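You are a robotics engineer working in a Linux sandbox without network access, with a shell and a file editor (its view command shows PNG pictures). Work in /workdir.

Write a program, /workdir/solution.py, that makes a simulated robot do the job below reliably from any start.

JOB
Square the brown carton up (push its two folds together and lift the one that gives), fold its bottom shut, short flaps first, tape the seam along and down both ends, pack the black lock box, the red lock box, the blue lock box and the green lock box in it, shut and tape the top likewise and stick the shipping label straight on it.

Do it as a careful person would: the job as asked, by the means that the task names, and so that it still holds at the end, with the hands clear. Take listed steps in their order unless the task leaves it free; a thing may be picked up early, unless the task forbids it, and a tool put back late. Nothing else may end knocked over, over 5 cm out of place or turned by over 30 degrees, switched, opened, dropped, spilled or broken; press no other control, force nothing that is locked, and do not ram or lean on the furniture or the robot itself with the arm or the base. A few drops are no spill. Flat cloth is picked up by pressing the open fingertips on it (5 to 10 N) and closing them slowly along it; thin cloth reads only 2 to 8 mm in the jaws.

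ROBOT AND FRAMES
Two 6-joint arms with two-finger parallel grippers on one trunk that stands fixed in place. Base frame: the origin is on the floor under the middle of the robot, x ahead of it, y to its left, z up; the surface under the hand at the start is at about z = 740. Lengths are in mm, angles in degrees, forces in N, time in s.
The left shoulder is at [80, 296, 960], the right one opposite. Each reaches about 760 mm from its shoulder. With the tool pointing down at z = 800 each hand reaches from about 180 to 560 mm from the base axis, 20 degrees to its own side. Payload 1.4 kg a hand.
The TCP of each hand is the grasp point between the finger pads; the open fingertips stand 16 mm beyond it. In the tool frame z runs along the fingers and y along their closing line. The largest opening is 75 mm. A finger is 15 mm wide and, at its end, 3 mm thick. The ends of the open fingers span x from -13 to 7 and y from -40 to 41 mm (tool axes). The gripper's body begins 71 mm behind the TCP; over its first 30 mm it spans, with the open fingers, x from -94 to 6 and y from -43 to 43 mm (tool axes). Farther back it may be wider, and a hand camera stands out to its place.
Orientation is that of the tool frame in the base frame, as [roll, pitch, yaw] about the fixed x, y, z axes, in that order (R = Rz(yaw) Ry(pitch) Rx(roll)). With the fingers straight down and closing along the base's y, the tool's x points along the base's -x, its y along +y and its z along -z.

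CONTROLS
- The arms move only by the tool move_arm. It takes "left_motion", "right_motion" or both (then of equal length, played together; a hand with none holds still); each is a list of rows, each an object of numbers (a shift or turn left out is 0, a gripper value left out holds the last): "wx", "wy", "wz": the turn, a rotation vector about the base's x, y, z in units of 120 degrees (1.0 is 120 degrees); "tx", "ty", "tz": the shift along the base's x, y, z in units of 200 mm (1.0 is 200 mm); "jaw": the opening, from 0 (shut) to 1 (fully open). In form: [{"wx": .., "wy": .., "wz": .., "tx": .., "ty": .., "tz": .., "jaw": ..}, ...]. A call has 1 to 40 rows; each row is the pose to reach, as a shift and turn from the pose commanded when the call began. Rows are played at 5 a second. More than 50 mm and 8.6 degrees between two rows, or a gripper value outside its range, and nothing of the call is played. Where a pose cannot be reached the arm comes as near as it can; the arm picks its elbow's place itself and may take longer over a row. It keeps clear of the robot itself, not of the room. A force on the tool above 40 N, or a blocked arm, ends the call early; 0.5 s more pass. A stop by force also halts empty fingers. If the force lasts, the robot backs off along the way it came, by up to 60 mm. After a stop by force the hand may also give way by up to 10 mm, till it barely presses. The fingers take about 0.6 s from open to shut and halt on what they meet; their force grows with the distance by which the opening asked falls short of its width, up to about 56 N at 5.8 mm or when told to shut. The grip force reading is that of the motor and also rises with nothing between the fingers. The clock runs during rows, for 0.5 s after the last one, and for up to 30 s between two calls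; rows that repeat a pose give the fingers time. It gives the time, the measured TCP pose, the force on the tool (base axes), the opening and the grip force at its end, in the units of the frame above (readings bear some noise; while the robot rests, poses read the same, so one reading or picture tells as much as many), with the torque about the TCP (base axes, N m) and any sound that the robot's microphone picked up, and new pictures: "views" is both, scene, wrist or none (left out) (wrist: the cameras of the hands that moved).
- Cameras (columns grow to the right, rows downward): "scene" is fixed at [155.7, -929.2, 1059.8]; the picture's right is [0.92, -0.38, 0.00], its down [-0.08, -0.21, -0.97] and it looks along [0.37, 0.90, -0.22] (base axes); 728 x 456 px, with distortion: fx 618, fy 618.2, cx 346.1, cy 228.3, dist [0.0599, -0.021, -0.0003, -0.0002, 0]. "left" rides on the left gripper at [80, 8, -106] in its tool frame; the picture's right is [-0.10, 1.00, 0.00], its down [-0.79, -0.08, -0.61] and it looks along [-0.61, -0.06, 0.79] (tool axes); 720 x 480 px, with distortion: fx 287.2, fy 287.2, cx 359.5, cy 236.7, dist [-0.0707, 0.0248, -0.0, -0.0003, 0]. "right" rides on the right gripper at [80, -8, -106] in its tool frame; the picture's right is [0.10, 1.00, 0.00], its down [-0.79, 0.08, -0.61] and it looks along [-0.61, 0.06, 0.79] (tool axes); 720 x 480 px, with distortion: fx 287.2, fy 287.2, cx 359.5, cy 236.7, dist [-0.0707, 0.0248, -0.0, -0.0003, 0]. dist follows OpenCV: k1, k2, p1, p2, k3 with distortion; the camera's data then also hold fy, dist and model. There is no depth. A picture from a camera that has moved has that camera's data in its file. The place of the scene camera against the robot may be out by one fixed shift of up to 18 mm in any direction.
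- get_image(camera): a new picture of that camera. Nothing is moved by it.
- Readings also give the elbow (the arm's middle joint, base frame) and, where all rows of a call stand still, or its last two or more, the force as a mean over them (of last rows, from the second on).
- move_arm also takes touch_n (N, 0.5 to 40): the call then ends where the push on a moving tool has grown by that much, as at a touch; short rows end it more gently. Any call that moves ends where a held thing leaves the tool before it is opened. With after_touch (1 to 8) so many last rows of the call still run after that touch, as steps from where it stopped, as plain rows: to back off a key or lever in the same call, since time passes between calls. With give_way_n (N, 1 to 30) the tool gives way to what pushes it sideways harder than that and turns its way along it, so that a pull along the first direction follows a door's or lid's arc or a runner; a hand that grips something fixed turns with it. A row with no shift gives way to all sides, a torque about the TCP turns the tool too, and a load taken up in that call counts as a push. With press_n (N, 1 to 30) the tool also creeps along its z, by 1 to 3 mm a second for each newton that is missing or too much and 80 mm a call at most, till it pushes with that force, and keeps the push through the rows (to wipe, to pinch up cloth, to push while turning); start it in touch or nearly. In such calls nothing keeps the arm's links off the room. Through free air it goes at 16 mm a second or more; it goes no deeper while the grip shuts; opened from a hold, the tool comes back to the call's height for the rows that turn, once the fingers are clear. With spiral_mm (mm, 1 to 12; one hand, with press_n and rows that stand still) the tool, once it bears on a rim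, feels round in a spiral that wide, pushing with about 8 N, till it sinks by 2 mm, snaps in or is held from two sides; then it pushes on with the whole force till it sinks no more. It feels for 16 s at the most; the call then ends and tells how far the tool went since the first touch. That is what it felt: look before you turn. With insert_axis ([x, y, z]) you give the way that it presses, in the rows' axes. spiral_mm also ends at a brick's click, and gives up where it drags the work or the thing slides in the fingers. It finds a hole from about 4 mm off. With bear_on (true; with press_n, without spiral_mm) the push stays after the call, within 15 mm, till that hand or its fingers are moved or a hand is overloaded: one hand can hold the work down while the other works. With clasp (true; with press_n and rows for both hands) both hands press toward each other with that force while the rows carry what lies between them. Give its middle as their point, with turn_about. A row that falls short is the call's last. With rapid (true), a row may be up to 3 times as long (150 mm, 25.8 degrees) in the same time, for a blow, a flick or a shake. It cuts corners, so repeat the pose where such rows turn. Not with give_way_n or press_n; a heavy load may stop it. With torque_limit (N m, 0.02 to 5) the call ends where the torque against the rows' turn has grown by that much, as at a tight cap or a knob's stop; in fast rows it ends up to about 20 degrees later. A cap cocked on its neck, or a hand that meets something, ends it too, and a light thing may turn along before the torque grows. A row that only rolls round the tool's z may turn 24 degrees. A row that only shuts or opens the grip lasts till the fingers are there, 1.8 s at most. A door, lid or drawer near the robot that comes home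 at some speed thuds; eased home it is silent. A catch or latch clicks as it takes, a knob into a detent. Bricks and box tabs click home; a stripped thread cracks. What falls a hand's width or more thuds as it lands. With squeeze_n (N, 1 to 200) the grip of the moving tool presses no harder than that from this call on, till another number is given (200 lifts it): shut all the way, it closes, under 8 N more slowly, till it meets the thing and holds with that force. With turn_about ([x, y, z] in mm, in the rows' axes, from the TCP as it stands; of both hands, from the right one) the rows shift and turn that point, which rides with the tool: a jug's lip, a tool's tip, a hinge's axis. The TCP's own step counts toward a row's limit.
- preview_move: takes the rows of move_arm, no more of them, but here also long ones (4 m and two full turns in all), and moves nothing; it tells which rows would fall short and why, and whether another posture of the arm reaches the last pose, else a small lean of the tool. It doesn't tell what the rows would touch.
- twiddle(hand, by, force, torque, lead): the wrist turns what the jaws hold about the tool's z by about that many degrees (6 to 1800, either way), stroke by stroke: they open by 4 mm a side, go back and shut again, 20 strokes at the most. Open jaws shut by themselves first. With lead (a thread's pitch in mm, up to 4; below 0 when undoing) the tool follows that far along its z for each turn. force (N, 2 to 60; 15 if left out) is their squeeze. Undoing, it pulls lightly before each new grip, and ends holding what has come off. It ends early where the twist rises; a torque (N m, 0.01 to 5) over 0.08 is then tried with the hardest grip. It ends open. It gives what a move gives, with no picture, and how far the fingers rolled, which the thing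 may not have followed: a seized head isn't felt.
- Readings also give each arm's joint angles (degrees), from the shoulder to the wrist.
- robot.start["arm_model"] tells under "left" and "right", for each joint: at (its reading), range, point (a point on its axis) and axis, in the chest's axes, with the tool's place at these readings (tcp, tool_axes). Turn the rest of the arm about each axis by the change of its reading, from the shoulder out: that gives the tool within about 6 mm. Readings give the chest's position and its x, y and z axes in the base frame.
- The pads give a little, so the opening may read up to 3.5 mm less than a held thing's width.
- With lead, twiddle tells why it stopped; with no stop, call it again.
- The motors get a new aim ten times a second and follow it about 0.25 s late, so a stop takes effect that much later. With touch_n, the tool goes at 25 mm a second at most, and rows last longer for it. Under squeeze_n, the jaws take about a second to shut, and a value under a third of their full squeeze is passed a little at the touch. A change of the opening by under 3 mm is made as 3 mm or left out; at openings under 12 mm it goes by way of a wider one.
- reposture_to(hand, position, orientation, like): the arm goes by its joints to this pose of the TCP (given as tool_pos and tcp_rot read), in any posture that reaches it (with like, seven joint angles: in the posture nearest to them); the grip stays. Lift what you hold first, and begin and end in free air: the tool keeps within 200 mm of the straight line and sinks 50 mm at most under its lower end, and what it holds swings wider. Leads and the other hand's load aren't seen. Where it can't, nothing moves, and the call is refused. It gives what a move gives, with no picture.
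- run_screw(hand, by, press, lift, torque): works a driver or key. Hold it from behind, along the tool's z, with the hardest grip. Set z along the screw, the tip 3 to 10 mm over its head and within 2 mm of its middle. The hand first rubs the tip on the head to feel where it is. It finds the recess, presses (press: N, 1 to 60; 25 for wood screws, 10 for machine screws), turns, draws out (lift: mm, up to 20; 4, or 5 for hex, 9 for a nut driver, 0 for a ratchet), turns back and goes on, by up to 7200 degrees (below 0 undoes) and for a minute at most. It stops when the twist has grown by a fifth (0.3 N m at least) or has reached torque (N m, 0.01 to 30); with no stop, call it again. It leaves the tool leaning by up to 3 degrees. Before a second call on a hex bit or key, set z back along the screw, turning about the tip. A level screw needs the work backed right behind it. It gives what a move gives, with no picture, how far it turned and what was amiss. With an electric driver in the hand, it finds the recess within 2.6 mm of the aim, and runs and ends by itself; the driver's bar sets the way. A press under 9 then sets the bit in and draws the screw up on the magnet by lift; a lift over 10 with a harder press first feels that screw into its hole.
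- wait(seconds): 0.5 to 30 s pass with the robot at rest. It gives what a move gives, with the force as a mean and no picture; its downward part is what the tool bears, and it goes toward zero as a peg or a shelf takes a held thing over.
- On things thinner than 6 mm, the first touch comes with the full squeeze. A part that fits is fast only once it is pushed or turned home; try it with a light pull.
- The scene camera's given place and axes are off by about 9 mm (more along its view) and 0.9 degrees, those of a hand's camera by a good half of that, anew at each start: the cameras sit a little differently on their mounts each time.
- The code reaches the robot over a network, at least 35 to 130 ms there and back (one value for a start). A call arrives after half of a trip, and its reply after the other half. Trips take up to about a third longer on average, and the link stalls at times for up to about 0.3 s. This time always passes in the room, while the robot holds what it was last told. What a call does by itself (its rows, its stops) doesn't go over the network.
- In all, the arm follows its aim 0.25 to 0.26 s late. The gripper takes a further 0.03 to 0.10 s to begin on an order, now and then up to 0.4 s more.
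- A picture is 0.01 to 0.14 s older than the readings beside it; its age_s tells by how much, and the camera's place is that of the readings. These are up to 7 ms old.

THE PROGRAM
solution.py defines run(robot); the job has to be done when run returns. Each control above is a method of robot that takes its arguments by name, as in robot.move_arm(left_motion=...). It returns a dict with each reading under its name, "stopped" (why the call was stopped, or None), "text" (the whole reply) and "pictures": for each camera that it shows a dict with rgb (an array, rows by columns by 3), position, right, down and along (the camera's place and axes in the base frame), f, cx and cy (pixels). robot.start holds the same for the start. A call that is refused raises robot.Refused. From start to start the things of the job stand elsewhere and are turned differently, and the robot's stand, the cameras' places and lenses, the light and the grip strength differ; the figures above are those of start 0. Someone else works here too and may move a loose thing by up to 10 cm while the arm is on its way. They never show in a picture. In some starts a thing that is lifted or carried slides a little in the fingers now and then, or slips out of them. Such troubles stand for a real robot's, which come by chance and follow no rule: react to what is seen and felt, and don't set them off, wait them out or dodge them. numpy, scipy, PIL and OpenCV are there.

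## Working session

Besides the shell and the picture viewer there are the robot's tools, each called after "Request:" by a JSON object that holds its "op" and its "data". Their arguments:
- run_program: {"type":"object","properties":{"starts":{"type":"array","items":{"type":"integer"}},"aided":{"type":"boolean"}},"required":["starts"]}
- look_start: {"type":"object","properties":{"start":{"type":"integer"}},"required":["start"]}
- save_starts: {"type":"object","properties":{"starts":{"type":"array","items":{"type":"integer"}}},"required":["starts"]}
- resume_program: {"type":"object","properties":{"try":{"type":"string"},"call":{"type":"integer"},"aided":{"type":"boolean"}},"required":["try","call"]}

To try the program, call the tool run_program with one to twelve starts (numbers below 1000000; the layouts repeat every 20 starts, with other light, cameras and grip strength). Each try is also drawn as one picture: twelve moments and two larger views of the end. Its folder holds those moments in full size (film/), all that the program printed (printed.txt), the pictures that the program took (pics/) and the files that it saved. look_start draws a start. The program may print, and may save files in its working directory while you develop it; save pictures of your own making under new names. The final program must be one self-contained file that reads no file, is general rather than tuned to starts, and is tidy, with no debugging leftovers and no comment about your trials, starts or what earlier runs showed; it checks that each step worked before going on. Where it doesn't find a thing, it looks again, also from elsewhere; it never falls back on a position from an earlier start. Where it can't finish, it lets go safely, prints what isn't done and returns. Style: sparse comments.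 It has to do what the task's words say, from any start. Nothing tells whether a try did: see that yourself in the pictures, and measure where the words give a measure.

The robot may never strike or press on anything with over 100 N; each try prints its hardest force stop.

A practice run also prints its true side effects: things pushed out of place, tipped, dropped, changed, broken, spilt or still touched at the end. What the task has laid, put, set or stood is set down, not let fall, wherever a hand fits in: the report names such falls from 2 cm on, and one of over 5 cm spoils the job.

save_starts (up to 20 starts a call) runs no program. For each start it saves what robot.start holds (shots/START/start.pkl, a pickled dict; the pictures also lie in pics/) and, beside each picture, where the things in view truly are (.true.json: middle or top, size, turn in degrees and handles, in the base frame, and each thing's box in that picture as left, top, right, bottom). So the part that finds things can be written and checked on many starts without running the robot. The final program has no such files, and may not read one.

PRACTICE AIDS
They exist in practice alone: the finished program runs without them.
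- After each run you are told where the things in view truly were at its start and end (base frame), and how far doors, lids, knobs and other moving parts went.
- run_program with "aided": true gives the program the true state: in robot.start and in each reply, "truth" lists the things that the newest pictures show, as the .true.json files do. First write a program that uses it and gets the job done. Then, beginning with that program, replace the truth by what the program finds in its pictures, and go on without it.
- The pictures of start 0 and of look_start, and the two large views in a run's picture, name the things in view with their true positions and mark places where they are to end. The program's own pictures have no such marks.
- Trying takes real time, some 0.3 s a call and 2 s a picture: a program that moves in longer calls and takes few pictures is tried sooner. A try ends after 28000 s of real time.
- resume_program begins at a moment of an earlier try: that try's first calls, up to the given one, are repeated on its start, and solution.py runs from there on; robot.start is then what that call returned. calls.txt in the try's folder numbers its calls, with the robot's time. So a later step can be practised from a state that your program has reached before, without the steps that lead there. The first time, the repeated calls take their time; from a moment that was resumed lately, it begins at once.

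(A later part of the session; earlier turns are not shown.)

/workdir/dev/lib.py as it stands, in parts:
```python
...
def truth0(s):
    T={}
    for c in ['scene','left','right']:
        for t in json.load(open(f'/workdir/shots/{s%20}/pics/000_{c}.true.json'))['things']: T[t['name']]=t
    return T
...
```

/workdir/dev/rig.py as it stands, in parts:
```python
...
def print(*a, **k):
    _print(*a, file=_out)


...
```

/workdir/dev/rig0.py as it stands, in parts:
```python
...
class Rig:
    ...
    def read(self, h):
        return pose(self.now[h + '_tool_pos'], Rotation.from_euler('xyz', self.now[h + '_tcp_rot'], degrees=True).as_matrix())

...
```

```bash
cd /workdir; cat dev/job.py dev/rig.py
```

```text
LONG, WIDE, TALL, FLAP, CARD = 223., 153., 91., 75., 3.5
SIDES = (0, 90, 180, 270)


def carton_pose(x, y, yaw, height=None):
    """The middle of the carton's walls, z toward the end that is worked on: standing, or (no height) lying with that end toward the robot."""
    if height is None:
        return pose([x, y, TABLE + (WIDE + CARD) / 2], turn(Z, yaw) @ turn(Y, -90))
    return pose([x, y, TABLE + height], turn(Z, yaw))


def flap_pose(side, angle):
    """A flap's frame in the carton's: origin on its crease, z toward its edge, x outward. Side is the wall's bearing."""
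    across, up = (WIDE / 2, TALL / 2) if side % 180 == 0 else (LONG / 2, TALL / 2 - CARD)
    return pose(R=turn(Z, side)) @ pose([across, 0, up], turn(-Y, angle))


LOOKS = ((330, 330, 1010, 0, 12, 0), (300, 400, 1000, 40, 15, 0), (330, 300, 980, -50, 20, 0), (400, 330, 940, -75, 40, 0),
         (430, 200, 980, -20, 30, -25), (380, 60, 960, -30, 20, 10), (420, 120, 960, 35, 25, 0), (320, 120, 1030, -10, 30, 0),
         (330, 240, 920, 0, 25, -30))


class Job(Body):
    def survey(self):
        """Pictures of the table from many sides, which also tell how the arms truly stand."""
        views = [self.view(h) for h in HANDS]
        for i in range(len(LOOKS)):
            paths = {}
            for h, k in (('right', i), ('left', (i + 5) % len(LOOKS))):
                x, y, z, yaw, tilt, side = LOOKS[k]
                s = SIDE[h]
                paths[h] = self.between(h, self.arms[h].q, ik(h, pose([x, y * s, z], facing(yaw * s, tilt, side * s)))[0])
            self.play(paths, hold=2, jaw={h: 0 for h in HANDS}, views='wrist')
            views += [self.view(h) for h in HANDS]
        self.fit = calibrate(views, self.arms)
        return views

    def square(self, C):
        """C: the flat carton's lower long wall, x toward the top flaps, y toward the fold at its end."""
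        self.blocks['carton'] = block(C, [-122, -262, 0], [122, 112, 13])
        tilt, side, roll, y = combinations([28, 36, 45], np.arange(-50, 31, 10), [90, -90], [10, 40, 70, 95])
        way = np.array([[-135, 0, 40], [-135, 0, 6], [-116, 0, 6], [-114, 0, 3]])
        pins = C @ tip_at(way + y[:, None, None] * Y, facing(0, tilt, side, roll)[:, None])
        i, score = self.best('left', pins, ('carton', 'table'), 0, 4 * (roll > 0) - tilt / 10 - np.abs(side + 15) / 8 - np.abs(y - 40) / 30)
        print('pin', tilt[i], side[i], roll[i], y[i], score)
        if score < 0:
            raise Failed('no room to hold the flat carton down')
        pin = pins[i]

        def on_wall(angle, x, R):
            angle = np.asarray(angle, float)
            c, s = np.cos(np.radians(angle)), np.sin(np.radians(angle))
            r, out = np.interp(angle, [0, 45, 90, 110], [154.5, 149, 142, 138]), np.interp(angle, [0, 6, 45, 90], [1, 6, 7, 6])
            p = np.stack([0 * c, -109.5 - r * c - out * s, 4 + r * s - out * c], -1)
            return C @ tip_at(p + x * X, turn(X, np.interp(angle, [20, 90], [0, 10])) @ R)

        self.travel(left=pin[0], jaw={'left': 0})
        self.go(left=pin[1], speed=60)
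        self.go(left=pin[2], speed=25)
        self.go(left=pin[3], speed=5, push={'left': -12 * Z})
        tilt, side, yaw, x = combinations([-10, 0, 10, 20, 30, 40], [3, 10], [-30, -15, 0, 15, 30], [-30, -15, 0, 15, 30])
        R = facing(yaw, tilt, side)
        arcs = on_wall([0, 10, 30, 60, 90, 115, 135], x[:, None, None], R[:, None])
        i, score = self.best('right', arcs, ('carton', 'table'), 0, -np.abs(yaw) / 6 - np.abs(tilt - 10) / 12 - np.abs(x + 15) / 20, False)
        print('lift', tilt[i], side[i], yaw[i], x[i], score)
        if score < 0:
            raise Failed('no room to lift the fold of the carton')
        at = lambda *angles: on_wall(angles, x[i], R[i])
        start = shifted(at(0)[0], -6 * C[:3, 1])
        self.travel(right=shifted(start, 65 * Z), jaw={'right': 0})
        self.go(right=start, speed=60)
        self.go(right=at(0), speed=10, push={'right': 4 * unit(pin[3, :3, 3] * [1, 1, 0] - start[:3, 3] * [1, 1, 0])})
        self.go(right=at(6, 12, 20, 30), speed=35)
        self.go(right=at(40, 50, 60), speed=60, push={'right': C[:3, 1]})
        self.state()
        top, low = 133, 60
        for attempt in range(5):
            self.go(right=at(*np.linspace(low, top, 8)[1:]), speed=110, hold=25, push={'right': -Z})
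            self.state()
            low = 62
            self.go(right=at(*np.linspace(top, low, 8)[1:]), speed=70, hold=2, push={'right': 0 * Z})
            self.state()
            angle = self.wall_angle()
            if angle > 87:
                break
            top = min(top + (90 - angle) * .5, 145)
        self.go(left=shifted(pin[3], -70 * pin[3, :3, 2]), right=shifted(self.right.goal, 40 * Z), push={'left': 0 * Z})
        del self.blocks['carton']
        self.put_carton(carton_pose(*C[:2, 3], bearing(C[:3, 0])))

    def put_carton(self, K, flaps=(0, 0, 0, 0), below=FLAP):
        self.carton, self.flaps, self.below = K, dict(zip(SIDES, flaps)), below
        self.blocks['carton inside'] = block(K, [-WIDE / 2, -LONG / 2, -TALL / 2 - below], [WIDE / 2, LONG / 2, TALL / 2])
        for side, angle in self.flaps.items():
            half = (LONG if side % 180 == 0 else WIDE) / 2
            self.blocks[f'carton wall {side}'] = block(K @ flap_pose(side, 0), [-2, -half, -TALL - below], [2, half, 0])
            self.blocks[f'carton flap {side:03}'] = block(K @ flap_pose(side, angle), [-2, 2 - half, 0], [2, half - 2, FLAP])

    def outline(self):
        return np.transpose(combinations([-WIDE / 2 - 2, WIDE / 2 + 2], [-LONG / 2 - 2, LONG / 2 + 2], [-TALL / 2 - self.below, TALL / 2 + FLAP]))

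    def ranked(self, h, T, skip=(), width=None, bonus=0., alone=True, most=15, count=200):
        """The tool paths T[i] that are within reach and free, best first, with their scores."""
        room = np.minimum(self.arms[h].room(T).min(1), 15)
        steady = np.abs(np.diff(ik(h, T)[0], axis=1)).max((1, 2), initial=0) < 45
        order = np.argsort(-room - bonus)
        order = order[((room > 2) & steady)[order]]
        found = []
        for k in range(0, min(len(order), 6 * count), 40):
            i = order[k:k + 40]
            gap = self.clearance(h, T[i], skip, width, alone).min(1)
            found += [(min(r, g / most * 15) + b, j) for j, r, g, b in zip(i, room[i], gap, (bonus + 0 * room)[i]) if g > 0]
            if len(found) >= count:
                break
        return sorted(found, reverse=True)

    def pair(self, paths, ranks, widths=(0, 0)):
        """Of two hands' ranked paths, the best two that keep apart."""
        pairs = sorted(((a + b, i, j) for a, i in ranks['left'] for b, j in ranks['right']), reverse=True)
        pairs = np.array(pairs[:60] + pairs[60::max(len(pairs) // 240, 1)]).reshape(-1, 3)
        best = (-999, None, None)
        for k in range(0, len(pairs), 20):
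            score, i, j = pairs[k:k + 20].T
            i, j = i.astype(int), j.astype(int)
            gap = self.arm_gap(paths['left'][i], paths['right'][j], widths).min(1)
            score = np.where(gap > 4, score + np.minimum(gap, 20), -999)
            best = max(best, (score.max(), i[score.argmax()], j[score.argmax()]), key=lambda b: b[0])
        return best

    def on_flap(self, side, angles, along, R, r=60.):
        """Tool poses with the shut fingertips on the outside of a flap."""
        F = self.carton @ flap_pose(side, np.asarray(angles, float))
        return tip_at(apply(F, np.stack(np.broadcast_arrays(6., along, r), -1)), R, [-1.5, 0, 12])

    def fold_pair(self, sides, top):
        angles = np.r_[-22, -22, np.linspace(0, top, 6)]
        inward, sideways, roll, along, change = combinations(np.arange(-40, 41, 10), np.arange(-40, 41, 10), np.arange(0, 360, 30), [0], [0, .5])
        lean = 1 - change[:, None] * np.clip(angles / top, 0, 1)
        R = turn(Y, inward[:, None] * lean) @ turn(X, sideways[:, None] * lean) @ (DOWN @ turn(Z, roll))[:, None]
        bonus = -np.abs(inward - 10) / 10 - np.abs(sideways) / 10 - np.abs(along) / 20
        options = []
        for order in (sides, sides[::-1]):
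            paths, ranks = {}, {}
            for h, side in zip(HANDS, order):
                paths[h] = self.on_flap(side, angles, along[:, None], self.carton[:3, :3] @ turn(Z, side) @ R)
                paths[h][:, 0, 2, 3] += 40
                ranks[h] = self.ranked(h, paths[h], ('carton inside', *(f'carton flap {s:03}' for s in sides)), 0, bonus, count=60)
            score, i, j = self.pair(paths, ranks)
            print(order, score, len(ranks['left']), len(ranks['right']), [(inward[k], sideways[k], roll[k], along[k], change[k]) for k in (i, j) if k is not None])
            options.append((score, order, i, j))
        score, order, i, j = max(options, key=lambda o: o[0])
        if i is None:
            raise Failed('no room to fold the flaps')

        def at(*angles):
            out = {}
            for h, side, k in zip(HANDS, order, (i, j)):
                lean = 1 - change[k] * np.clip(np.array(angles) / top, 0, 1)
                R = turn(Y, inward[k] * lean) @ turn(X, sideways[k] * lean) @ DOWN @ turn(Z, roll[k])
                out[h] = self.on_flap(side, angles, along[k], self.carton[:3, :3] @ turn(Z, side) @ R)
            return out
        self.pushing = dict(zip(HANDS, order))
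        return at

    def bend(self, at, angles, force):
        """Pushes two flaps over step by step, each time with the force that the last step took."""
        forces = {h: force for h in HANDS}
        for a in angles:
            inward = {h: -(self.carton @ flap_pose(side, a))[:3, 0] for h, side in self.pushing.items()}
            self.go(**at(a), speed=45, push={h: inward[h] * forces[h] for h in HANDS}, hold=1)
            felt = np.mean([self.arms[h].exerted() @ inward[h] for h in HANDS])
            forces = {h: np.clip(.5 * forces[h] + .5 * felt, .5 * force, 2 * force) for h in HANDS}
            self.state(self.count, a, round(felt, 1), [(self.arms[h].tip - apply(self.arms[h].goal, TIP)) @ (self.carton @ flap_pose(side, a))[:3, :3] for h, side in self.pushing.items()])

    def best(self, h, T, skip=(), width=None, bonus=0., alone=True):
        """Of the tool paths T[i], the index and score of the one with most room to joint limits and to things."""
        room = self.arms[h].room(T).min(1)
        score = np.where(room > 2, np.minimum(room, 15), -999.)
        for i in np.argsort(-score - bonus)[:300]:
            if score[i] > 0:
                jump = np.abs(np.diff(ik(h, T[i])[0], axis=0)).max(initial=0)
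                score[i] = min(score[i], self.clearance(h, T[i], skip, width, alone).min()) + 1000 - 99 * (jump > 45)
        score = score - 1000
        i = np.argmax(score + bonus)
        return i, score[i]

    def stand_up(self, goal, sag=4.):
        """Takes the lying carton by its upper long flap, lets it swing under the hand and stands it at the goal."""
        K, t = self.carton, np.linspace(0, 1, 9)[1:]
        corners = self.outline()
        start = bearing(K[:3, 1]) - 90
        y, swing, roll, off, way_round = combinations([-50, -25, 0, 25, 50], np.arange(-45, 46, 15), [90, -90], [0, -10, -20], [0, 1])
        yaws = (bearing(goal[:3, 0]) - start) % 180 - np.array([[0], [180]])
        path = pose(blend(K, goal, t)[:, :3, 3], turn(Z, start + np.interp(t, [.2, 1], [0, 1]) * yaws) @ turn(Y, 90 * t - 90))
        path = shifted(path, (TABLE + np.interp(t, [.3, .6], [0, 15]) - apply(path[:, :, None], corners)[..., 2].min(-1))[..., None] * Z)
        ends = pose(goal[:3, 3], path[:, -1:, :3, :3])
        bend = np.interp(t, [0, .4], [-12, -sag])
        grips = pose(y[:, None] * Y + 54 * Z, turn(X, swing) @ DOWN @ turn(Z, roll))
        first = K @ pose(flap_pose(0, 0)[:3, 3]) @ pose(54 * Z, turn(-Y, off)) @ pose(-54 * Z) @ grips
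        carried = (np.concatenate([path, ends, ends], 1) @ flap_pose(0, np.r_[bend, -sag, 0]))[way_round] @ grips[:, None]
        ways = np.concatenate([(first @ pose(-55 * Z))[:, None], first[:, None], carried, carried[:, -1:] @ pose(-45 * Z)], 1)
        found = {h: self.best(h, ways, 'carton', 20, off / 4 - np.abs(y) / 20 - np.abs(swing) / 20) for h in HANDS}
        h = max(HANDS, key=lambda h: found[h][1] + off[found[h][0]] / 4)
        i, score = found[h]
        print('stand', found, h, y[i], swing[i], roll[i], off[i], yaws[way_round[i]])
        if score < 0:
            for h in HANDS:
                r = self.arms[h].room(ways); print(h, (r > 0).sum(0), r[r.min(1).argmax()])
            raise Failed('no way to stand the carton up')
        way = ways[i]
        self.travel(**{h: way[0]}, jaw={h: 36})
        self.go(**{h: way[1]}, speed=60)
        self.stay(h, jaw={h: 0}, hold=4, squeeze_n=25)
        self.state()
        self.go(**{h: way[2:-3]}, speed=100, spin=30, hold=3)
        self.state()
        self.go(**{h: way[-3]}, speed=30)
        self.state()
        self.go(**{h: way[-2]}, spin=20, hold=2)
        self.state()
        self.stay(h, jaw={h: 36}, hold=3)
        self.go(**{h: way[-1]}, speed=80)
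        self.state()


import pickle, time, copy, threading, os
np.set_printoptions(precision=1, suppress=True, linewidth=200, legacy='1.25')
_out = open('out.txt', 'a', buffering=1)
_print = print
LIMIT = [400]


def _watch():
    while time.process_time() < LIMIT[0]:
        time.sleep(5)
    _print('watchdog', flush=True)
    os._exit(3)


threading.Thread(target=_watch, daemon=True).start()


def print(*a, **k):
    _print(*a, file=_out)


class Dev:
    """Logging and resuming."""
    quiet = False

    def resume(self, src=None, cal=None):
        self.log, self.shots = [], {}
        if src and os.path.exists(f'/workdir/runs/{src}/log2.pkl'):
            self.log = [l for l in pickle.load(open(f'/workdir/runs/{src}/log2.pkl', 'rb')) if l['reply']['time'] <= self.reply['time'] + .01]
            for h in HANDS:
                self.arms[h].__dict__.update(copy.deepcopy(self.log[-1]['arms'][h]))
            self.__dict__.update(copy.deepcopy(self.log[-1].get('memo', {})))
            self.count = self.log[-1]['n']
        elif src:
            old = [l for l in pickle.load(open(f'/workdir/runs/{src}/log.pkl', 'rb')) if l[2]['time'] <= self.reply['time'] + .01]
            self.count = old[-1][0]
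            for h in HANDS:
                arm = self.arms[h]
                arm.aim = old[-1][1][h]
                arm.lead = ik(h, arm.aim)[0] - arm.q
        else:
            self.count = 0
        if cal:
            for h, p in pickle.load(open(f'/workdir/dev/{cal}.pkl', 'rb')).items():
                self.arms[h].par = p
        Body.take(self, self.reply)
        self.t0 = time.time()
        print('resumed', self.count, self.reply['time'])
        return self

    def take(self, reply):
        before = {h: self.arms[h].read for h in HANDS}
        Body.take(self, reply)
        self.count += 1
        self.__dict__.setdefault('seen', {}).update({t['name']: t for t in reply.get('truth', [])})
        extra = [k + ': ' + str(v) for k, v in reply.items() if v and not any(s in k for s in (
            'tool_pos', 'tcp_rot', 'force', 'torque', 'width', 'joint', 'elbow', 'chest', 'text', 'time', 'truth', 'pictures'))]
        s = f"#{self.count} t={reply['time']} ({time.time() - self.t0:.0f})"
        for h, a in self.arms.items():
            if apart(before[h], a.read)[0] > .25 or np.any(a.push):
                p = apply(a.now, a.point)
                s += f" | {h[0]} {p} err {p - apply(a.goal, a.point)} F {a.exerted()} w {a.width}"
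        if not self.quiet or extra:
            print(s, *extra)
        memo = {k: v for k, v in self.__dict__.items() if k in getattr(self, 'MEMO', ())}
        self.log.append({'n': self.count, 'arms': {h: copy.deepcopy(a.__dict__) for h, a in self.arms.items()}, 'memo': copy.deepcopy(memo),
                         'reply': {k: v for k, v in reply.items() if k not in ('pictures', 'text')}})
        for h in reply.get('pictures') or {}:
            if h in HANDS:
                self.shots[self.count, h] = {k: v for k, v in self.view(h).__dict__.items() if k not in ('rgb', 'free')} | {'width': self.arms[h].width}
                cv2.imwrite(f'c{self.count:03d}_{h}.png', reply['pictures'][h]['rgb'][..., 2::-1])
            else:
                cv2.imwrite(f'c{self.count:03d}_{h}.png', reply['pictures'][h]['rgb'][..., 2::-1])

    def save(self):
        pickle.dump(self.log, open('log2.pkl', 'wb'))
        pickle.dump(self.shots, open('shots.pkl', 'wb'))

    def truth(self):
        return {t['name'].replace('brown carton ', ''): t for t in self.reply.get('truth', [])}

    def carton_true(self, end='bottom'):
        T, P, Q = self.truth(), [], []
        s = 1 if end == 'bottom' else -1
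        for n, t in T.items():
            w = n.split()
            if n == 'brown carton':
                P.append([-76.5, 0, 0]); Q.append(t['centre'])
            elif 'pivot' in t and w[0] in ('front', 'back', 'left', 'right'):
                c = {'front': [-76.5, 0, 46], 'back': [76.5, 0, 46], 'left': [0, 111.5, 42], 'right': [0, -111.5, 42]}[w[0]]
                P.append([c[0], c[1], c[2] * {'wall': 0, 'bottom': 1, 'top': -1}[w[1]]]); Q.append(t['centre' if w[1] == 'wall' else 'pivot'])
        if len(P) < 3:
            return None
        P, Q = np.array(P, float) * [s, 1, s], np.array(Q, float)
        R = Rotation.align_vectors(Q - Q.mean(0), P - P.mean(0))[0].as_matrix()
        return pose(Q.mean(0) - R @ P.mean(0), R)

    def state(self, *a):
        T, K = self.truth(), self.carton_true()
        print('    ', *a, K is not None and f"K {K[:3, 3]} yaw {bearing(K[:3, 1]) - 90:.1f}" + (f" z {K[:3, 2].round(2).tolist()}" if abs(K[2, 2]) < .9995 else ''),
              *[''.join(w[0] for w in k.split()[:2]) + '=' + str(round(t['now'])) for k, t in sorted(T.items()) if 'now' in t and (abs(t['now']) > 2.5 and k not in ('back wall', 'left wall'))])


def looking(hand, eye, at, up=None):
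    """Tool pose that puts the camera at eye, looking at a point, with the picture's top toward up."""
    s = SIDE[hand]
    mount = pose([80, 8 * s, -106], axes([-.61, -.06 * s, .79], x=[-.1 * s, 1, 0]))
    d = unit(np.subtract(at, eye))
    up = np.array([60, 300 * s, 0]) - np.multiply(eye, [1, 1, 0]) - 300 * Z if up is None else np.asarray(up, float)
    return pose(eye, axes(d, y=-up)) @ inv(mount)


class Rig(Dev, Job):
    MEMO = ('carton', 'blocks', 'gun', 'boxes', 'label', 'notes', 'start', 'seen')

    def things(self, start=None):
        T = pickle.load(open('/workdir/dev/layouts.pkl', 'rb'))[start % 20] if start is not None else self.seen
        for n, t in T.items():
            F = pose([*t['centre'][:2], TABLE], turn(Z, t['yaw'])) if 'yaw' in t and 'centre' in t else None
            if 'lock box' in n and 'goal' not in n:
                self.blocks[n] = block(F, [-48, -28, 0], [48, 28, 36])
            elif 'leaflet' in n:
                self.blocks['leaflet'] = block(F, [-t['size'][0] / 2, -t['size'][1] / 2, 0], [t['size'][0] / 2, t['size'][1] / 2, 270])
            elif 'shipping label' in n and 'goal' not in n:
                self.blocks['feeder'] = block(F, [-60, -57, 0], [60, 96, 77])
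            elif 'gun' in n:
                self.gun = F
                self.blocks['gun roll'] = block(F, [-19, -47, 0], [89, 61, 58])
                self.blocks['gun handle'] = block(F, [-153, -31, 0], [0, -7, 48])
                self.blocks['gun head'] = block(F, [60, -64, 0], [154, -20, 58])

    def wall_angle(self):
        return 180 - self.truth()['back wall']['now']

    def flat_frame(self):
        t = self.truth()['brown carton']
        return pose([*t['centre'][:2], TABLE], turn(Z, t['yaw'] + 90))


def run(robot):
    g = Rig(robot).resume(*SRC)
    try:
        main(g)
    except Failed as e:
        print('FAILED', e)
    finally:
        g.save()
```

```bash
cd /workdir; cat dev/vision.py; cat dev/build.sh dev/last.sh dev/dry.py dev/lib.py
```

```text
TABLE = 740.


def finger_hulls(width):
    out = []
    for s in (1, -1):
        y = s * width / 2
        out.append(np.array([[x, y + s * t, z] for x, t, z in (
            (5, 0, 17), (-8, 0, 17), (5, 3, 17), (-8, 3, 17), (8, 0, -66), (8, 29, -66), (-60, 0, -60), (-60, 29, -60))]))
    return out


class View:
    """One picture with its camera's pose in the base frame."""

    def __init__(self, pic, hand=None, read=None, width=75.):
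        U, _, Vt = np.linalg.svd(np.c_[pic['right'], pic['down'], pic['along']])
        self.told = pose(pic['position'], U @ Vt)
        self.T = self.told
        self.rgb = np.ascontiguousarray(pic['rgb'][..., :3])
        self.f = np.array([pic['f'], pic.get('fy', pic['f'])])
        self.c = np.array([pic['cx'], pic['cy']])
        self.dist = np.array(pic.get('dist', [0] * 5), float)
        self.hand, self.read = hand, read
        self.free = np.full(self.rgb.shape[:2], 255, np.uint8)
        if hand:
            self.hide(read, finger_hulls(width), 7)
            self.free[355:] = 0

    def hide(self, T, hulls, margin=0):
        for pts in hulls:
            P = apply(T, pts)
            a = np.linspace(0, 1, 9)[:, None, None, None]
            u = self.project((P[:, None] * a + P[None] * (1 - a)).reshape(-1, 3))
            u = u[u[:, 0] > -5e3]
            if len(u) > 2:
                hull = cv2.convexHull(u.astype(np.int32))
                cv2.fillConvexPoly(self.free, hull, 0)
                if margin:
                    cv2.polylines(self.free, [hull], True, 0, 2 * margin)

    def project(self, P):
        Q = (np.asarray(P, float) - self.T[:3, 3]) @ self.T[:3, :3]
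        x = Q[..., :2] / np.maximum(Q[..., 2:], 1)
        r2 = (x * x).sum(-1, keepdims=True)
        k = self.dist
        u = x * (1 + r2 * (k[0] + r2 * k[1])) * self.f + self.c
        u[(r2[..., 0] > (5 if self.hand else 1.3)) | (Q[..., 2] < 10)] = -1e4
        return u

    def rays(self, u):
        K = np.array([[self.f[0], 0, self.c[0]], [0, self.f[1], self.c[1]], [0, 0, 1]])
        x = cv2.undistortPointsIter(np.asarray(u, float).reshape(-1, 1, 2), K, self.dist, None, None, (3, 30, 1e-6))[:, 0]
        return np.c_[x, np.ones(len(x))] @ self.T[:3, :3].T

    def on_level(self, u, z):
        d = self.rays(u)
        return self.T[:3, 3] + d * (z - self.T[2, 3]) / np.minimum(d[:, 2:], -1e-3)

    def sample(self, P, image=None):
        u = self.project(P).astype(np.float32)
        shape = u.shape[:-1]
        u = u.reshape(-1, shape[-1], 2)
        val = cv2.remap(self.rgb if image is None else image, u, None, cv2.INTER_LINEAR)
        return val.reshape(shape + val.shape[2:]), cv2.remap(self.free, u, None, cv2.INTER_NEAREST).reshape(shape) > 0


def level_grid(z, step, lo=(50, -700), hi=(950, 560)):
    x, y = np.meshgrid(np.arange(lo[0], hi[0], step), np.arange(hi[1], lo[1], -step))
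    return np.dstack([x, y, np.full(x.shape, z)]).astype(float)


def features(view, grid, sift):
    grey, seen = view.sample(grid, cv2.cvtColor(view.rgb, cv2.COLOR_RGB2GRAY))
    grey = (255 * (grey / 255.) ** .7).astype(np.uint8)
    keys, desc = sift.detectAndCompute(grey, cv2.erode(seen.astype(np.uint8), np.ones((11, 11))))
    if len(keys) < 10:
        return None
    pt = np.array([k.pt for k in keys]) - .25
    P = grid[0, 0] + pt[:, :1] * (grid[0, 1] - grid[0, 0]) + pt[:, 1:] * (grid[1, 0] - grid[0, 0])
    Q = apply(inv(view.T), P)
    return P, Q[:, :2] / Q[:, 2:], desc


def feature_tracks(views):
    grid, sift, matcher = level_grid(765, 1.), cv2.SIFT_create(1200, contrastThreshold=.015), cv2.BFMatcher()
    found = [features(v, grid, sift) for v in views]
    group = {}
    for i, a in enumerate(found):
        for j, b in enumerate(found[:i]):
            if a is None or b is None:
                continue
            pairs = np.array([(m.queryIdx, m.trainIdx) for m, n in matcher.knnMatch(a[2], b[2], 2)
                              if m.distance < .72 * n.distance], int).reshape(-1, 2)
            pairs = pairs[np.linalg.norm(a[0][pairs[:, 0]] - b[0][pairs[:, 1]], axis=1) < 160]
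            if len(pairs) < 12:
                continue
            good = cv2.findEssentialMat(a[1][pairs[:, 0]], b[1][pairs[:, 1]], np.eye(3), cv2.RANSAC, .999, .003)[1]
            if good is None or good.sum() < 10:
                continue
            for m, n in pairs[good.ravel() > 0]:
                both = group.get((i, m), {(i, m)}) | group.get((j, n), {(j, n)})
                if len({k for k, _ in both}) == len(both):
                    group.update({k: both for k in both})
    tracks = [sorted(t) for k, t in group.items() if k == min(t) and len(t) >= 3]
    cam = np.array([i for t in tracks for i, _ in t], int)
    point = np.array([n for n, t in enumerate(tracks) for _ in t], int)
    seen = np.array([found[i][1][k] for t in tracks for i, k in t])
    return cam, point, seen, np.array([np.mean([found[i][0][k] for i, k in t], 0) for t in tracks])


def known_levels(P, usable):
    """Heights of the points that lie on the box tops or the label, NaN for the others."""
    levels = np.array([TABLE + 36, TABLE + 75.3])
    slopes = np.radians(np.arange(-2.4, 2.5, .2))
    best = (-1, None)
    for a in slopes:
        for b in slopes:
            z = P[:, 2] - a * (P[:, 0] - 450) - b * (P[:, 1] - 100)
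            off = np.abs(z[None, :, None] - np.arange(-20, 20, .7)[:, None, None] - levels)
            score = (np.exp(-off.min(2) ** 2 / 3) * usable).sum(1)
            if score.max() > best[0]:
                best = (score.max(), off[score.argmax()])
    return np.where(usable & (best[1].min(1) < 2.5), levels[best[1].argmin(1)], np.nan)


def calibrate(views, arms):
    """Bundle adjustment of the hand pictures, with the cameras tied to the arm models."""
    cam, point, seen, P = feature_tracks(views)
    if len(P) < 60:
        return None
    n, m, k = len(views), len(P), len(ArmModel.MEAN)
    slack = np.zeros((n, 6))
    spread = np.r_[ArmModel.SPREAD, ArmModel.SPREAD, np.tile([.12] * 3 + [.6] * 3, n)]
    level = np.full(m, np.nan)
    M, G, drift = np.c_[np.zeros((6 * n, 2 * k)), np.eye(6 * n)], np.zeros((n, 3, 2 * k + 6 * n)), np.zeros((n, 3))
    share = np.array([[v.hand == h for v in views] for h in HANDS], float)
    share /= share.sum(1, keepdims=True)
    for it in range(40):
        for i, v in enumerate(views):
            arm = arms[v.hand]
            T, tip = arm.camera(v.read, v.told), arm.true(v.read)[:3, 3]
            drift[i] = tip - v.read[:3, 3]
            for j in range(k if it % 10 == 0 else 0):
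                arm.par[j] += .01
                B, column = arm.camera(v.read, v.told), HANDS.index(v.hand) * k + j
                G[i, :, column] = 100 * (arm.true(v.read)[:3, 3] - tip)
                arm.par[j] -= .01
                M[6 * i:6 * i + 6, column] = 100 * np.r_[rotvec(B[:3, :3] @ T[:3, :3].T), B[:3, 3] - T[:3, 3]]
            v.T = pose(T[:3, 3] + slack[i, 3:], turn(slack[i, :3]) @ T[:3, :3])
        T = np.array([v.T for v in views])[cam]
        D = P[point] - T[:, :3, 3]
        Q = np.einsum('nij,ni->nj', T[:, :3, :3], D)
        Q[:, 2] = np.maximum(Q[:, 2], 30)
        r = 287 * (Q[:, :2] / Q[:, 2:] - seen)
        w = 6 / (1 + (r * r).sum(1) / max(.5, 25 * .8 ** it) ** 2)
        Jq = np.zeros((len(r), 2, 3))
        Jq[:, 0, 0] = Jq[:, 1, 1] = 287 / Q[:, 2]
        Jq[:, :, 2] = -287 * Q[:, :2] / Q[:, 2:] ** 2
        Jp = Jq @ T[:, :3, :3].transpose(0, 2, 1)
        Jc = np.concatenate([np.radians(np.cross(Jp, D[:, None])), -Jp], 2)
        Wc, Wp = (w[:, None, None] * J.transpose(0, 2, 1) for J in (Jc, Jp))
        U, V, W = np.zeros((n, 6, n, 6)), np.tile(np.eye(3) * 1e-4, (m, 1, 1)), np.zeros((n, 6, m, 3))
        gc, gp = np.zeros((n, 6)), np.zeros((m, 3))
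        np.add.at(U, (cam, slice(None), cam), Wc @ Jc)
        np.add.at(V, point, Wp @ Jp)
        W[cam, :, point] = Wc @ Jp
        np.add.at(gc, cam, (Wc @ r[..., None])[..., 0])
        np.add.at(gp, point, (Wp @ r[..., None])[..., 0])
        sound = np.bincount(point, np.linalg.norm(r, axis=1) < 1.2, m) >= 3
        if it == 26:
            level = known_levels(P, sound)
        dz = np.nan_to_num(P[:, 2] - level)
        wz = np.isfinite(level) / (1 + dz ** 2 / max(1, 15 * .6 ** (it - 26)) ** 2)
        V[:, 2, 2] += wz
        gp[:, 2] += wz * dz
        V, W = np.linalg.inv(V), W.reshape(6 * n, m, 3)
        WV = np.einsum('apj,pjk->apk', W, V).reshape(6 * n, -1)
        W = W.reshape(6 * n, -1)
        H = M.T @ (U.reshape(6 * n, -1) - WV @ W.T) @ M + np.diag(spread ** -2)
        mean = np.einsum('hn,nij->hij', share, G).reshape(6, -1) / 5
        H += mean.T @ mean
        off = np.concatenate([arms[h].par - ArmModel.MEAN for h in HANDS] + [slack.ravel()])
        step = -np.linalg.solve(H, M.T @ (gc.ravel() - WV @ gp.ravel()) + off / spread ** 2 + mean.T @ (share @ drift).ravel() / 5)
        P = P - np.einsum('pjk,pk->pj', V, gp + (W.T @ M @ step).reshape(m, 3))
        for i, h in enumerate(HANDS):
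            arms[h].par += step[i * k:i * k + k]
        slack += step[2 * k:].reshape(n, 6)
    good = np.linalg.norm(r, axis=1) < 1.2
    return {'points': P[sound], 'levelled': np.isfinite(level).sum(), 'per view': np.bincount(cam, good, n), 'fit': good.mean(),
            'doubt': np.sqrt(np.diag(np.linalg.inv(H)))[:2 * k].reshape(2, k), 'slack': slack}
#!/bin/bash
cd /workdir/dev; cat core.py vision.py space.py motion.py job.py rig.py "$@" > ../solution.py; python3 -m py_compile ../solution.py
#!/bin/bash
# last.sh cols scale cam [crop]: montage of the last run's pictures and its log
cd /workdir; R=$(ls -dt runs/*/ | head -1); echo $R; cat $R/out.txt | cut -c1-250; tail -n 8 $R/printed.txt | cut -c1-300
F=$(ls $R/c[0-9]*${3:-}.png 2>/dev/null | sed "s/\$/${4:-}/"); [ -n "$F" ] && python3 dev/mont.py v/m.png ${1:-3} ${2:-0.66} $F; true
# dry run of an experiment against a perfect robot: prints reach failures
import os, sys
os.makedirs('/tmp/dry', exist_ok=True); os.chdir('/tmp/dry')
open('out.txt','w').close()
exec(open('/workdir/solution.py').read())
class Fake:
    Refused = Exception
    def __init__(s):
        src = SRC[0]; n = int(sys.argv[1])
        if os.path.exists(f'/workdir/runs/{src}/log2.pkl'):
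            l = [l for l in pickle.load(open(f'/workdir/runs/{src}/log2.pkl','rb')) if l['n']==n][0]; s.start = dict(l['reply']); s.aim = {h: l['arms'][h]['aim'] for h in HANDS}
        else:
            l = [l for l in pickle.load(open(f'/workdir/runs/{src}/log.pkl','rb')) if l[0]==n][0]; s.start = dict(l[2]); s.aim = dict(l[1])
        s.r = dict(s.start)
    def move_arm(s, **a):
        r = dict(s.r); r.pop('pictures', None)
        for h in HANDS:
            if h+'_motion' in a:
                row = a[h+'_motion'][-1]; A = s.aim[h]
                s.aim[h] = pose(A[:3,3]+200*np.array([row['tx'],row['ty'],row['tz']]), turn(120*np.array([row['wx'],row['wy'],row['wz']]))@A[:3,:3])
                T = fk(h, G[0].arms[h].q)
                r[h+'_tool_pos'] = list(T[:3,3]); r[h+'_tcp_rot'] = list(Rotation.from_matrix(T[:3,:3]).as_euler('xyz', degrees=True))
                n = len(a[h+'_motion'])
        r['time'] = round(r['time']+n*.2+.6,1); r['stopped']=None
        s.r = r
        return r
G=[None]
g = G[0] = Rig(Fake()).resume(*SRC)
try: main(g)
except Failed as e: print('FAILED', e)
except Exception as e:
    import traceback; print(traceback.format_exc()[-600:])
L=open('out.txt').read().splitlines()
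_print('\n'.join(l[:170] for l in (L if len(sys.argv)>2 else [l for l in L if not l.startswith(('#','     '))][-25:]+L[-2:])), flush=True)
os._exit(0)
import pickle, json, glob, sys, os
exec(open('/workdir/dev/core.py').read()); exec(open('/workdir/dev/vision.py').read())
np.set_printoptions(precision=1, suppress=True, linewidth=200)
def arms_of(par):
    A={h:ArmModel(h) for h in HANDS}
    for h in HANDS: A[h].par=par[h]
    return A
def load_views(f, arms=None):
    out=[]
    for d in pickle.load(open(f,'rb')):
        v=View.__new__(View); v.__dict__.update(d)
        if arms and v.hand: v.T=arms[v.hand].camera(v.read,v.told)
        out.append(v)
    return out
def truth0(s):
    T={}
    for c in ['scene','left','right']:
        for t in json.load(open(f'/workdir/shots/{s%20}/pics/000_{c}.true.json'))['things']: T[t['name']]=t
    return T
def mosaic(views,z,step=1.,lo=(50,-700),hi=(950,560)):
    G=level_grid(z,step,lo,hi); S=[v.sample(G) for v in views]
    I=np.array([np.where(m[...,None],a,np.nan) for a,m in S],np.float32)
    import warnings; warnings.simplefilter('ignore')
    return np.nan_to_num(np.nanmedian(I,0)).astype(np.uint8), G
exec(open('/workdir/dev/space.py').read()); exec(open('/workdir/dev/motion.py').read())
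def shots(run):
    out={}
    for (n,h),d in pickle.load(open(f'/workdir/runs/{run}/shots.pkl','rb')).items():
        f=f'/workdir/runs/{run}/c{n:03d}_{h}.png'
        if not os.path.exists(f): continue
        v=View.__new__(View); v.__dict__.update(d)
        v.rgb=np.ascontiguousarray(cv2.imread(f)[...,::-1]); v.free=np.full(v.rgb.shape[:2],255,np.uint8)
        v.hide(v.read,finger_hulls(d['width']),7); v.free[355:]=0
        out[n,h[0]]=v
    return out
def logs(run):
    return {l['n']:l for l in pickle.load(open(f'/workdir/runs/{run}/log2.pkl','rb'))}
def plane(v,T,xr,yr,step=.25,tick=10,label=''):
    x,y=np.meshgrid(np.arange(xr[0],xr[1],step),np.arange(yr[1],yr[0],-step))
    im=v.sample(apply(T,np.dstack([x,y,0*x])))[0][...,::-1].copy()
    o=im.copy()
    for a in range(int(np.ceil(xr[0]/tick))*tick,xr[1],tick):
        u=int((a-xr[0])/step); cv2.line(o,(u,0),(u,o.shape[0]),(255,255,0),1)
    for a in range(int(np.ceil(yr[0]/tick))*tick,yr[1],tick):
        u=int((yr[1]-a)/step); cv2.line(o,(0,u),(o.shape[1],u),(255,255,0),1)
    im=cv2.addWeighted(im,.8,o,.2,0)
    for a in range(int(np.ceil(xr[0]/tick/2))*tick*2,xr[1],tick*2): cv2.putText(im,str(a),(int((a-xr[0])/step)+1,10),0,.35,(0,255,255),1)
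    for a in range(int(np.ceil(yr[0]/tick/2))*tick*2,yr[1],tick*2): cv2.putText(im,str(a),(0,int((yr[1]-a)/step)-1),0,.35,(0,255,255),1)
    cv2.putText(im,label,(30,im.shape[0]-6),0,.5,(0,255,255),1)
    return im
def sheet(ims,cols,out='/workdir/v/m.png'):
    H=max(i.shape[0] for i in ims); W=max(i.shape[1] for i in ims)
    M=np.zeros(((len(ims)+cols-1)//cols*H,cols*W,3),np.uint8)
    for k,i in enumerate(ims):
        r,c=divmod(k,cols); M[r*H:r*H+i.shape[0],c*W:c*W+i.shape[1]]=i
    cv2.imwrite(out,M)
class NoRobot:
    start={'left_tool_pos':[317,236,955],'left_tcp_rot':[180,0,180],'right_tool_pos':[317,-99,961],'right_tcp_rot':[180,0,180]}
def model():
    b=Body(NoRobot)
    for a in b.arms.values(): a.par[:]=0; a.par[12:18]=ArmModel.MEAN[12:18]
    return b
```

```bash
cd /workdir; for f in e10 e11 e14 e15 e16 e17 r3; do echo "## $f"; cat dev/$f.py; done; cat dev/job_clasp_old.py; ls runs | tail -30
```

```text
## e10


SRC = (None, None)


def main(g):
    g.quiet = True
    views = g.survey()
    pickle.dump([v.__dict__ for v in views], open('views.pkl', 'wb'))
    pickle.dump(g.seen, open('seen.pkl', 'wb'))
    print(g.fit['fit'], len(g.fit['points']), g.fit['per view'], sorted(k for k in g.seen if 'carton' not in k))
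    g.stay('left', 'right')
## e11


SRC = (None, None)


def main(g):
    g.quiet = True
    g.survey()
    g.stay('left', 'right')
    g.things()
    g.square(g.flat_frame())
    print('squared', g.count); g.state()
    C = g.flat_frame()
    K = carton_pose(*C[:2, 3], bearing(C[:3, 0]), 90)
    g.put_carton(K)
    inward = lambda K, force: {h: -force * SIDE[h] * K[:3, 1] for h in HANDS}
    def st(*a):
        T = g.truth(); print(*a, T['left wall']['pivot'], T['back wall']['now'], T['back wall']['pivot'], g.left.tip, g.right.tip, g.left.exerted(), g.right.exerted())
    holds = {h: g.clasp_hold(h, np.array([K, shifted(K, 30 * Z)]), np.array([-20, 0, 0]))[0] for h in HANDS}
    at = lambda K, out=0.: {h: K @ shifted(holds[h], out * SIDE[h] * Y) for h in HANDS}
    for force in (5,):
        g.travel(**at(K, 20), jaw={h: 36 for h in HANDS})
        g.go(**at(K, 0), speed=25)
        g.go(**at(K, -1), speed=3, push=inward(K, force), hold=2); st('  ')
        g.go(**at(shifted(K, 22 * Z), -1), speed=30, hold=1); st('   up')
        g.stay(*HANDS, hold=10); st('   up')
        g.go(**at(K, -1), speed=30)
        g.go(**at(K, 2), speed=5, push=inward(K, 0))
        g.go(**at(K, 20), speed=50)
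## e14


SRC = ('028_start0', None)


def main(g):
    g.quiet = True
    del g.blocks['carton']
    g.put_carton(g.carton_true())
    g.park(*HANDS)
    goal = carton_pose(380, -130, -35, TALL / 2 + FLAP)
    g.stand_up(goal)
    K = g.carton_true()
    g.put_carton(K if K[2, 2] > .9 else goal)
    g.park(*HANDS)
    print('stands', g.count)
    at = g.fold_pair((90, 270), 130)
    g.travel(**{h: shifted(T[0], 40 * Z) for h, T in at(-22).items()}, jaw={'left': 0, 'right': 0})
    g.go(**at(-22), speed=80)
    last = -22
    for a, hold in ((0, 0), (20, 0), (40, 0), (0, 0), (60, 0), (90, 0), (20, 0), (90, 50), (20, 0), (115, 0), (40, 0), (115, 25), (40, 0), (130, 0), (40, 0), (130, 25), (40, 0), (40, 50)):
        g.go(**at(*np.linspace(last, a, 6)[1:]), speed=70, hold=1 + hold, views='scene' if hold == 25 else None)
        last = a
        g.state(g.count, a, hold, g.left.exerted(), g.right.exerted())
## e15


SRC = ('034_start0', None)


def main(g):
    g.quiet = True
    at = g.fold_pair((90, 270), 130)
    g.travel(**{h: shifted(T[0], 40 * Z) for h, T in at(-22).items()}, jaw={'left': 0, 'right': 0})
    g.go(**at(-22), speed=80)
    g.go(**at(0), speed=40)
    free = {h: 0 * Z for h in HANDS}
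    for angles, hold in (((20, 35, 50, 70, 90), 0), ((70, 90), 50), ((90, 110), 0), ((90, 110), 25), ((105, 125), 0)):
        g.bend(at, angles, 5.)
        if hold:
            g.stay(*HANDS, hold=hold); g.state('held', g.left.exerted(), g.right.exerted())
        g.go(**at(*np.linspace(angles[-1], 45, 4)[1:]), speed=60, hold=2, push=free); g.state('   free')
    g.stay(*HANDS, hold=100, views='scene'); g.state('   free')
## e16


SRC = ('035_start0', None)


def main(g):
    g.quiet = True
    g.go(**{h: shifted(a.goal, 70 * Z) for h, a in g.arms.items()})
    g.put_carton(g.carton_true(), (0, 77, 0, 77))
    at = g.fold_pair((0, 180), 90)
    g.park(*HANDS)
    g.travel(**{h: shifted(T[0], 40 * Z) for h, T in at(-22).items()}, jaw={'left': 0, 'right': 0})
    g.go(**at(-22), speed=80)
    g.go(**at(0), speed=40)
    free = {h: 0 * Z for h in HANDS}
    for angles, hold in (((15, 28, 40, 55, 70, 90), 0), ((70, 90), 50)):
        g.bend(at, angles, 5.)
        if hold:
            g.stay(*HANDS, hold=hold, views='both'); g.state('held', g.left.exerted(), g.right.exerted())
        g.go(**at(*np.linspace(angles[-1], 35, 4)[1:]), speed=60, hold=2, push=free); g.state('   free')
    g.stay(*HANDS, hold=5, views='scene'); g.state('   free')
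## e17


SRC = ('034_start0', None)


def main(g):
    g.quiet = True
    at = g.fold_pair((90, 270), 130)
    g.travel(**{h: shifted(T[0], 40 * Z) for h, T in at(-22).items()}, jaw={'left': 0, 'right': 0})
    g.go(**at(-22), speed=80)
    g.go(**at(0), speed=40)
    free = {h: 0 * Z for h in HANDS}
    g.bend(at, (20, 35, 50, 70, 90), 4.5)
    for hold in (1, 4, 10, 15, 30, 30):
        g.bend(at, (90, 114), 2.)
        g.take(g.robot.wait(seconds=hold)); g.state('held', hold)
        g.go(**at(*np.linspace(114, 45, 4)[1:]), speed=60, hold=2, push=free); g.state('   free')
    g.take(g.robot.wait(seconds=30)); g.state('   later')
## r3
exec(open('/workdir/dev/lib.py').read())
b=model()
ROLLER=np.array([141.5,-51.5,0])
def gun_at(S,s,z,lean):
    s,z,lean=np.broadcast_arrays(s,z,lean)
    R=turn(Y,lean.astype(float))@np.array([[0,-1,0],[0,0,1],[-1,0,0.]])
    return S@pose(np.stack([s,0*s,z],-1),R)@pose(-ROLLER)
s=np.array([-125,-125,-60,0,60,113,125,125,125.]); z=np.array([-60,0,12,12,12,12,0,-60,-60.]); lean=[5,5,10,20,35,52,52,52,35]
HD=np.arange(0,360,15.)
print(' '*14+''.join('%4d'%h for h in HD))
for rev,tilt in ((0,0),(0,30),(0,45),(0,55),(1,0),(1,25),(1,45),(1,-25)):
  grip=pose([-70+tilt/2 if not rev else -35,-19,0],facing(0,tilt,0,180*rev))
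  for x,y in ((340,-40),(340,-160),(340,-260),(420,-40),(420,-160),(420,-260),(490,-100),(490,-220)):
    out=[]
    for hd in HD:
        m=99
        for top in (906,835):
            T=gun_at(pose([x,y,top],turn(Z,hd)),s,z,lean)@grip
            m=min(m,b.right.room(T).min())
            if m>-10: m=min(m,b.clearance('right',T,(),22,True).min())
        out.append('%4d'%m if m>-10 else '   .')
    if any(o.strip()!='.' for o in out): print('%d %3d %d %4d'%(rev,tilt,x,y),''.join(out))
    def clasp_hold(self, h, path, spot):
        """How two fingertips best bear on an end wall all along the carton's path."""
        lean, pitch = combinations([-70, -60, 47, 55, 65], np.arange(0, 360, 5.))
        s = SIDE[h]
        R = turn(Y, pitch) @ turn(-s * X, np.abs(lean)) @ axes(-Z, x=-s * Y) @ turn(Z, 180 * (lean < 0))
        holds = tip_at(spot + s * Y * LONG / 2, R, np.where(lean[:, None] > 0, [6.5, 0, 16.5], [-6, 0, 16.5]))
        i, score = self.best(h, path @ holds[:, None], 'carton', 36)
        print(h, lean[i], pitch[i], score)
        return holds[i], score

    def carry(self, goal, spot=(0, 0, 0), top=FLAP, bottom=FLAP):
        """Lifts the carton between the fingertips of both hands and sets it down in a new pose."""
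        self.put_carton(self.carton, top, bottom)
        frame, half = self.blocks['carton']
        corners = apply(inv(self.carton) @ frame, np.transpose(combinations(*[[-1, 1]] * 3)) * half)
        path = blend(self.carton, goal, np.linspace(0, 1, 13))
        path = shifted(path, (TABLE + 12 - apply(path[:, None], corners)[..., 2].min(1))[:, None] * Z)
        path = np.r_[[self.carton], path, [goal]]
        holds = {}
        for h in HANDS:
            holds[h], score = self.clasp_hold(h, path, np.array(spot))
            if score < 0:
                raise Failed('no hold to carry the carton by')
            self.arms[h].point = np.array([-6, 0, 16.5])
        at = lambda K, out=0.: {h: K @ shifted(holds[h], out * SIDE[h] * Y) for h in HANDS}
        inward = lambda K, force: {h: -force * SIDE[h] * K[:3, 1] for h in HANDS}
        self.travel(**at(path[0], 25), jaw={h: 36 for h in HANDS})
        self.go(**at(path[0], 0), speed=25)
        self.go(**at(path[0], -1), speed=1, push=inward(path[0], 4), hold=2)
        self.go(**at(path[1:-1], -1), speed=80, spin=22, push=inward(goal, 4))
        self.go(**at(shifted(goal, -2 * Z), -1), speed=20, hold=2)
        self.go(**at(goal, 1), speed=2, push=inward(goal, 0))
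        self.go(**at(goal, 25), speed=60)
        self.put_carton(goal, top, bottom)
012_start1
013_start1
014_start1
015_start1
016_start1
017_start1
018_start1
019_start1
020_start1
021_start1
022_start1
023_start1
024_start1
025_start1
026_start1
027_start0
027_start2
027_start3
028_start0
028_start2
028_start3
029_start0
030_start1
031_start0
032_start0
033_start0
034_start0
035_start0
036_start0
037_start0
```

View /workdir/start0/pics/000_scene.png

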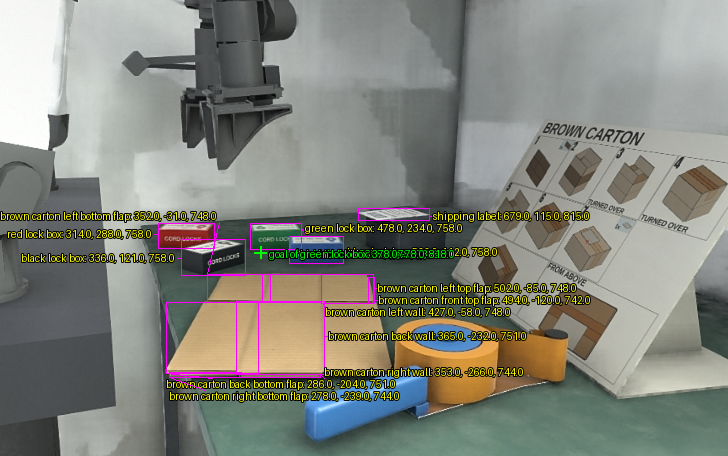

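```bash
cd /workdir; python3 - <<'E'
exec(open('dev/lib.py').read())
T=truth0(0)
for n,t in T.items():
    if 'flap' in n and 'front' not in n: continue
    print(json.dumps(t)[:600])
E
ls v | head -50; ls runs/0{01,02,03,04,05,06,07,08,09,10,11}* -d
```

```text
{"name": "brown carton", "centre": [415.0, -91.0, 742.0], "size": [220.0, 91.0, 4.0], "yaw": -110.0, "tilt": 0, "foot_top_z": [740.0, 743.0]}
{"name": "black lock box", "centre": [336.0, 121.0, 758.0], "size": [95.0, 56.0, 36.0], "yaw": -149.0, "tilt": 0, "foot_top_z": [740.0, 776.0], "box": [489, 78, 563, 185]}
{"name": "brown carton inside", "top": [378.0, -78.0, 818.0], "size": [208.0, 138.0], "yaw": -110.0}
{"name": "red lock box", "centre": [314.0, 288.0, 758.0], "size": [95.0, 56.0, 36.0], "yaw": 158.0, "tilt": 0, "foot_top_z": [740.0, 776.0], "box": [602, 66, 732, 174]}
{"name": "blue lock box", "centre": [522.0, 112.0, 758.0], "size": [95.0, 56.0, 36.0], "yaw": 165.0, "tilt": 0, "foot_top_z": [740.0, 776.0], "box": [453, 216, 504, 266]}
{"name": "green lock box", "centre": [478.0, 234.0, 758.0], "size": [95.0, 56.0, 36.0], "yaw": -9.0, "tilt": 0, "foot_top_z": [740.0, 776.0], "box": [512, 195, 595, 262]}
{"name": "shipping label", "centre": [679.0, 115.0, 815.0], "size": [76.0, 114.0, 0.0], "yaw": -83.0, "tilt": 0, "foot_top_z": [814.0, 816.0], "box": [424, 320, 434, 352]}
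{"name": "brown carton front bottom flap", "centre": [336.0, -63.0, 742.0], "handles": [[320.0, -20.0, 742.0]], "moves": "turns", "axis": [0.34, 0.94, 0.0], "pivot": [372.0, -76.0, 742.0], "now": 0.0, "shut_open": [90.0, 0.0], "box": [272, 36, 463, 138]}
{"name": "brown carton left wall", "centre": [427.0, -58.0, 748.0], "moves": "turns", "axis": [-0.94, 0.34, 0.0], "pivot": [402.0, -129.0, 749.0], "now": 2.0, "shut_open": [90.0, 0.0], "box": [295, 143, 428, 230]}
{"name": "brown carton back wall", "centre": [365.0, -232.0, 751.0], "moves": "turns", "axis": [-0.94, 0.34, 0.0], "pivot": [328.0, -336.0, 749.0], "now": 178.0, "shut_open": [90.0, 0.0], "box": [75, 46, 319, 205]}
{"name": "brown carton right wall", "centre": [353.0, -266.0, 744.0], "moves": "turns", "axis": [-0.94, 0.34, 0.0], "pivot": [378.0, -195.0, 743.0], "now": 2.0, "shut_open": [90.0, 0.0]}
{"name": "brown carton front top flap", "centre": [494.0, -120.0, 742.0], "handles": [[522.0, -130.0, 742.0]], "moves": "turns", "axis": [-0.34, -0.94, 0.0], "pivot": [458.0, -107.0, 742.0], "now": 0.0, "shut_open": [90.0, 0.0], "box": [282, 201, 296, 239]}
m.png
n.png
s0.png
scenes0.png
scenes12.png
scenes16.png
scenes4.png
scenes8.png
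runs/002_start0
runs/003_start1
runs/004_start0
runs/004_start1
runs/004_start11
runs/005_start1
runs/006_start1
runs/007_start1
runs/008_start1
runs/009_start1
runs/010_start1
runs/011_start1ls: cannot access 'runs/001*': No such file or directory
```

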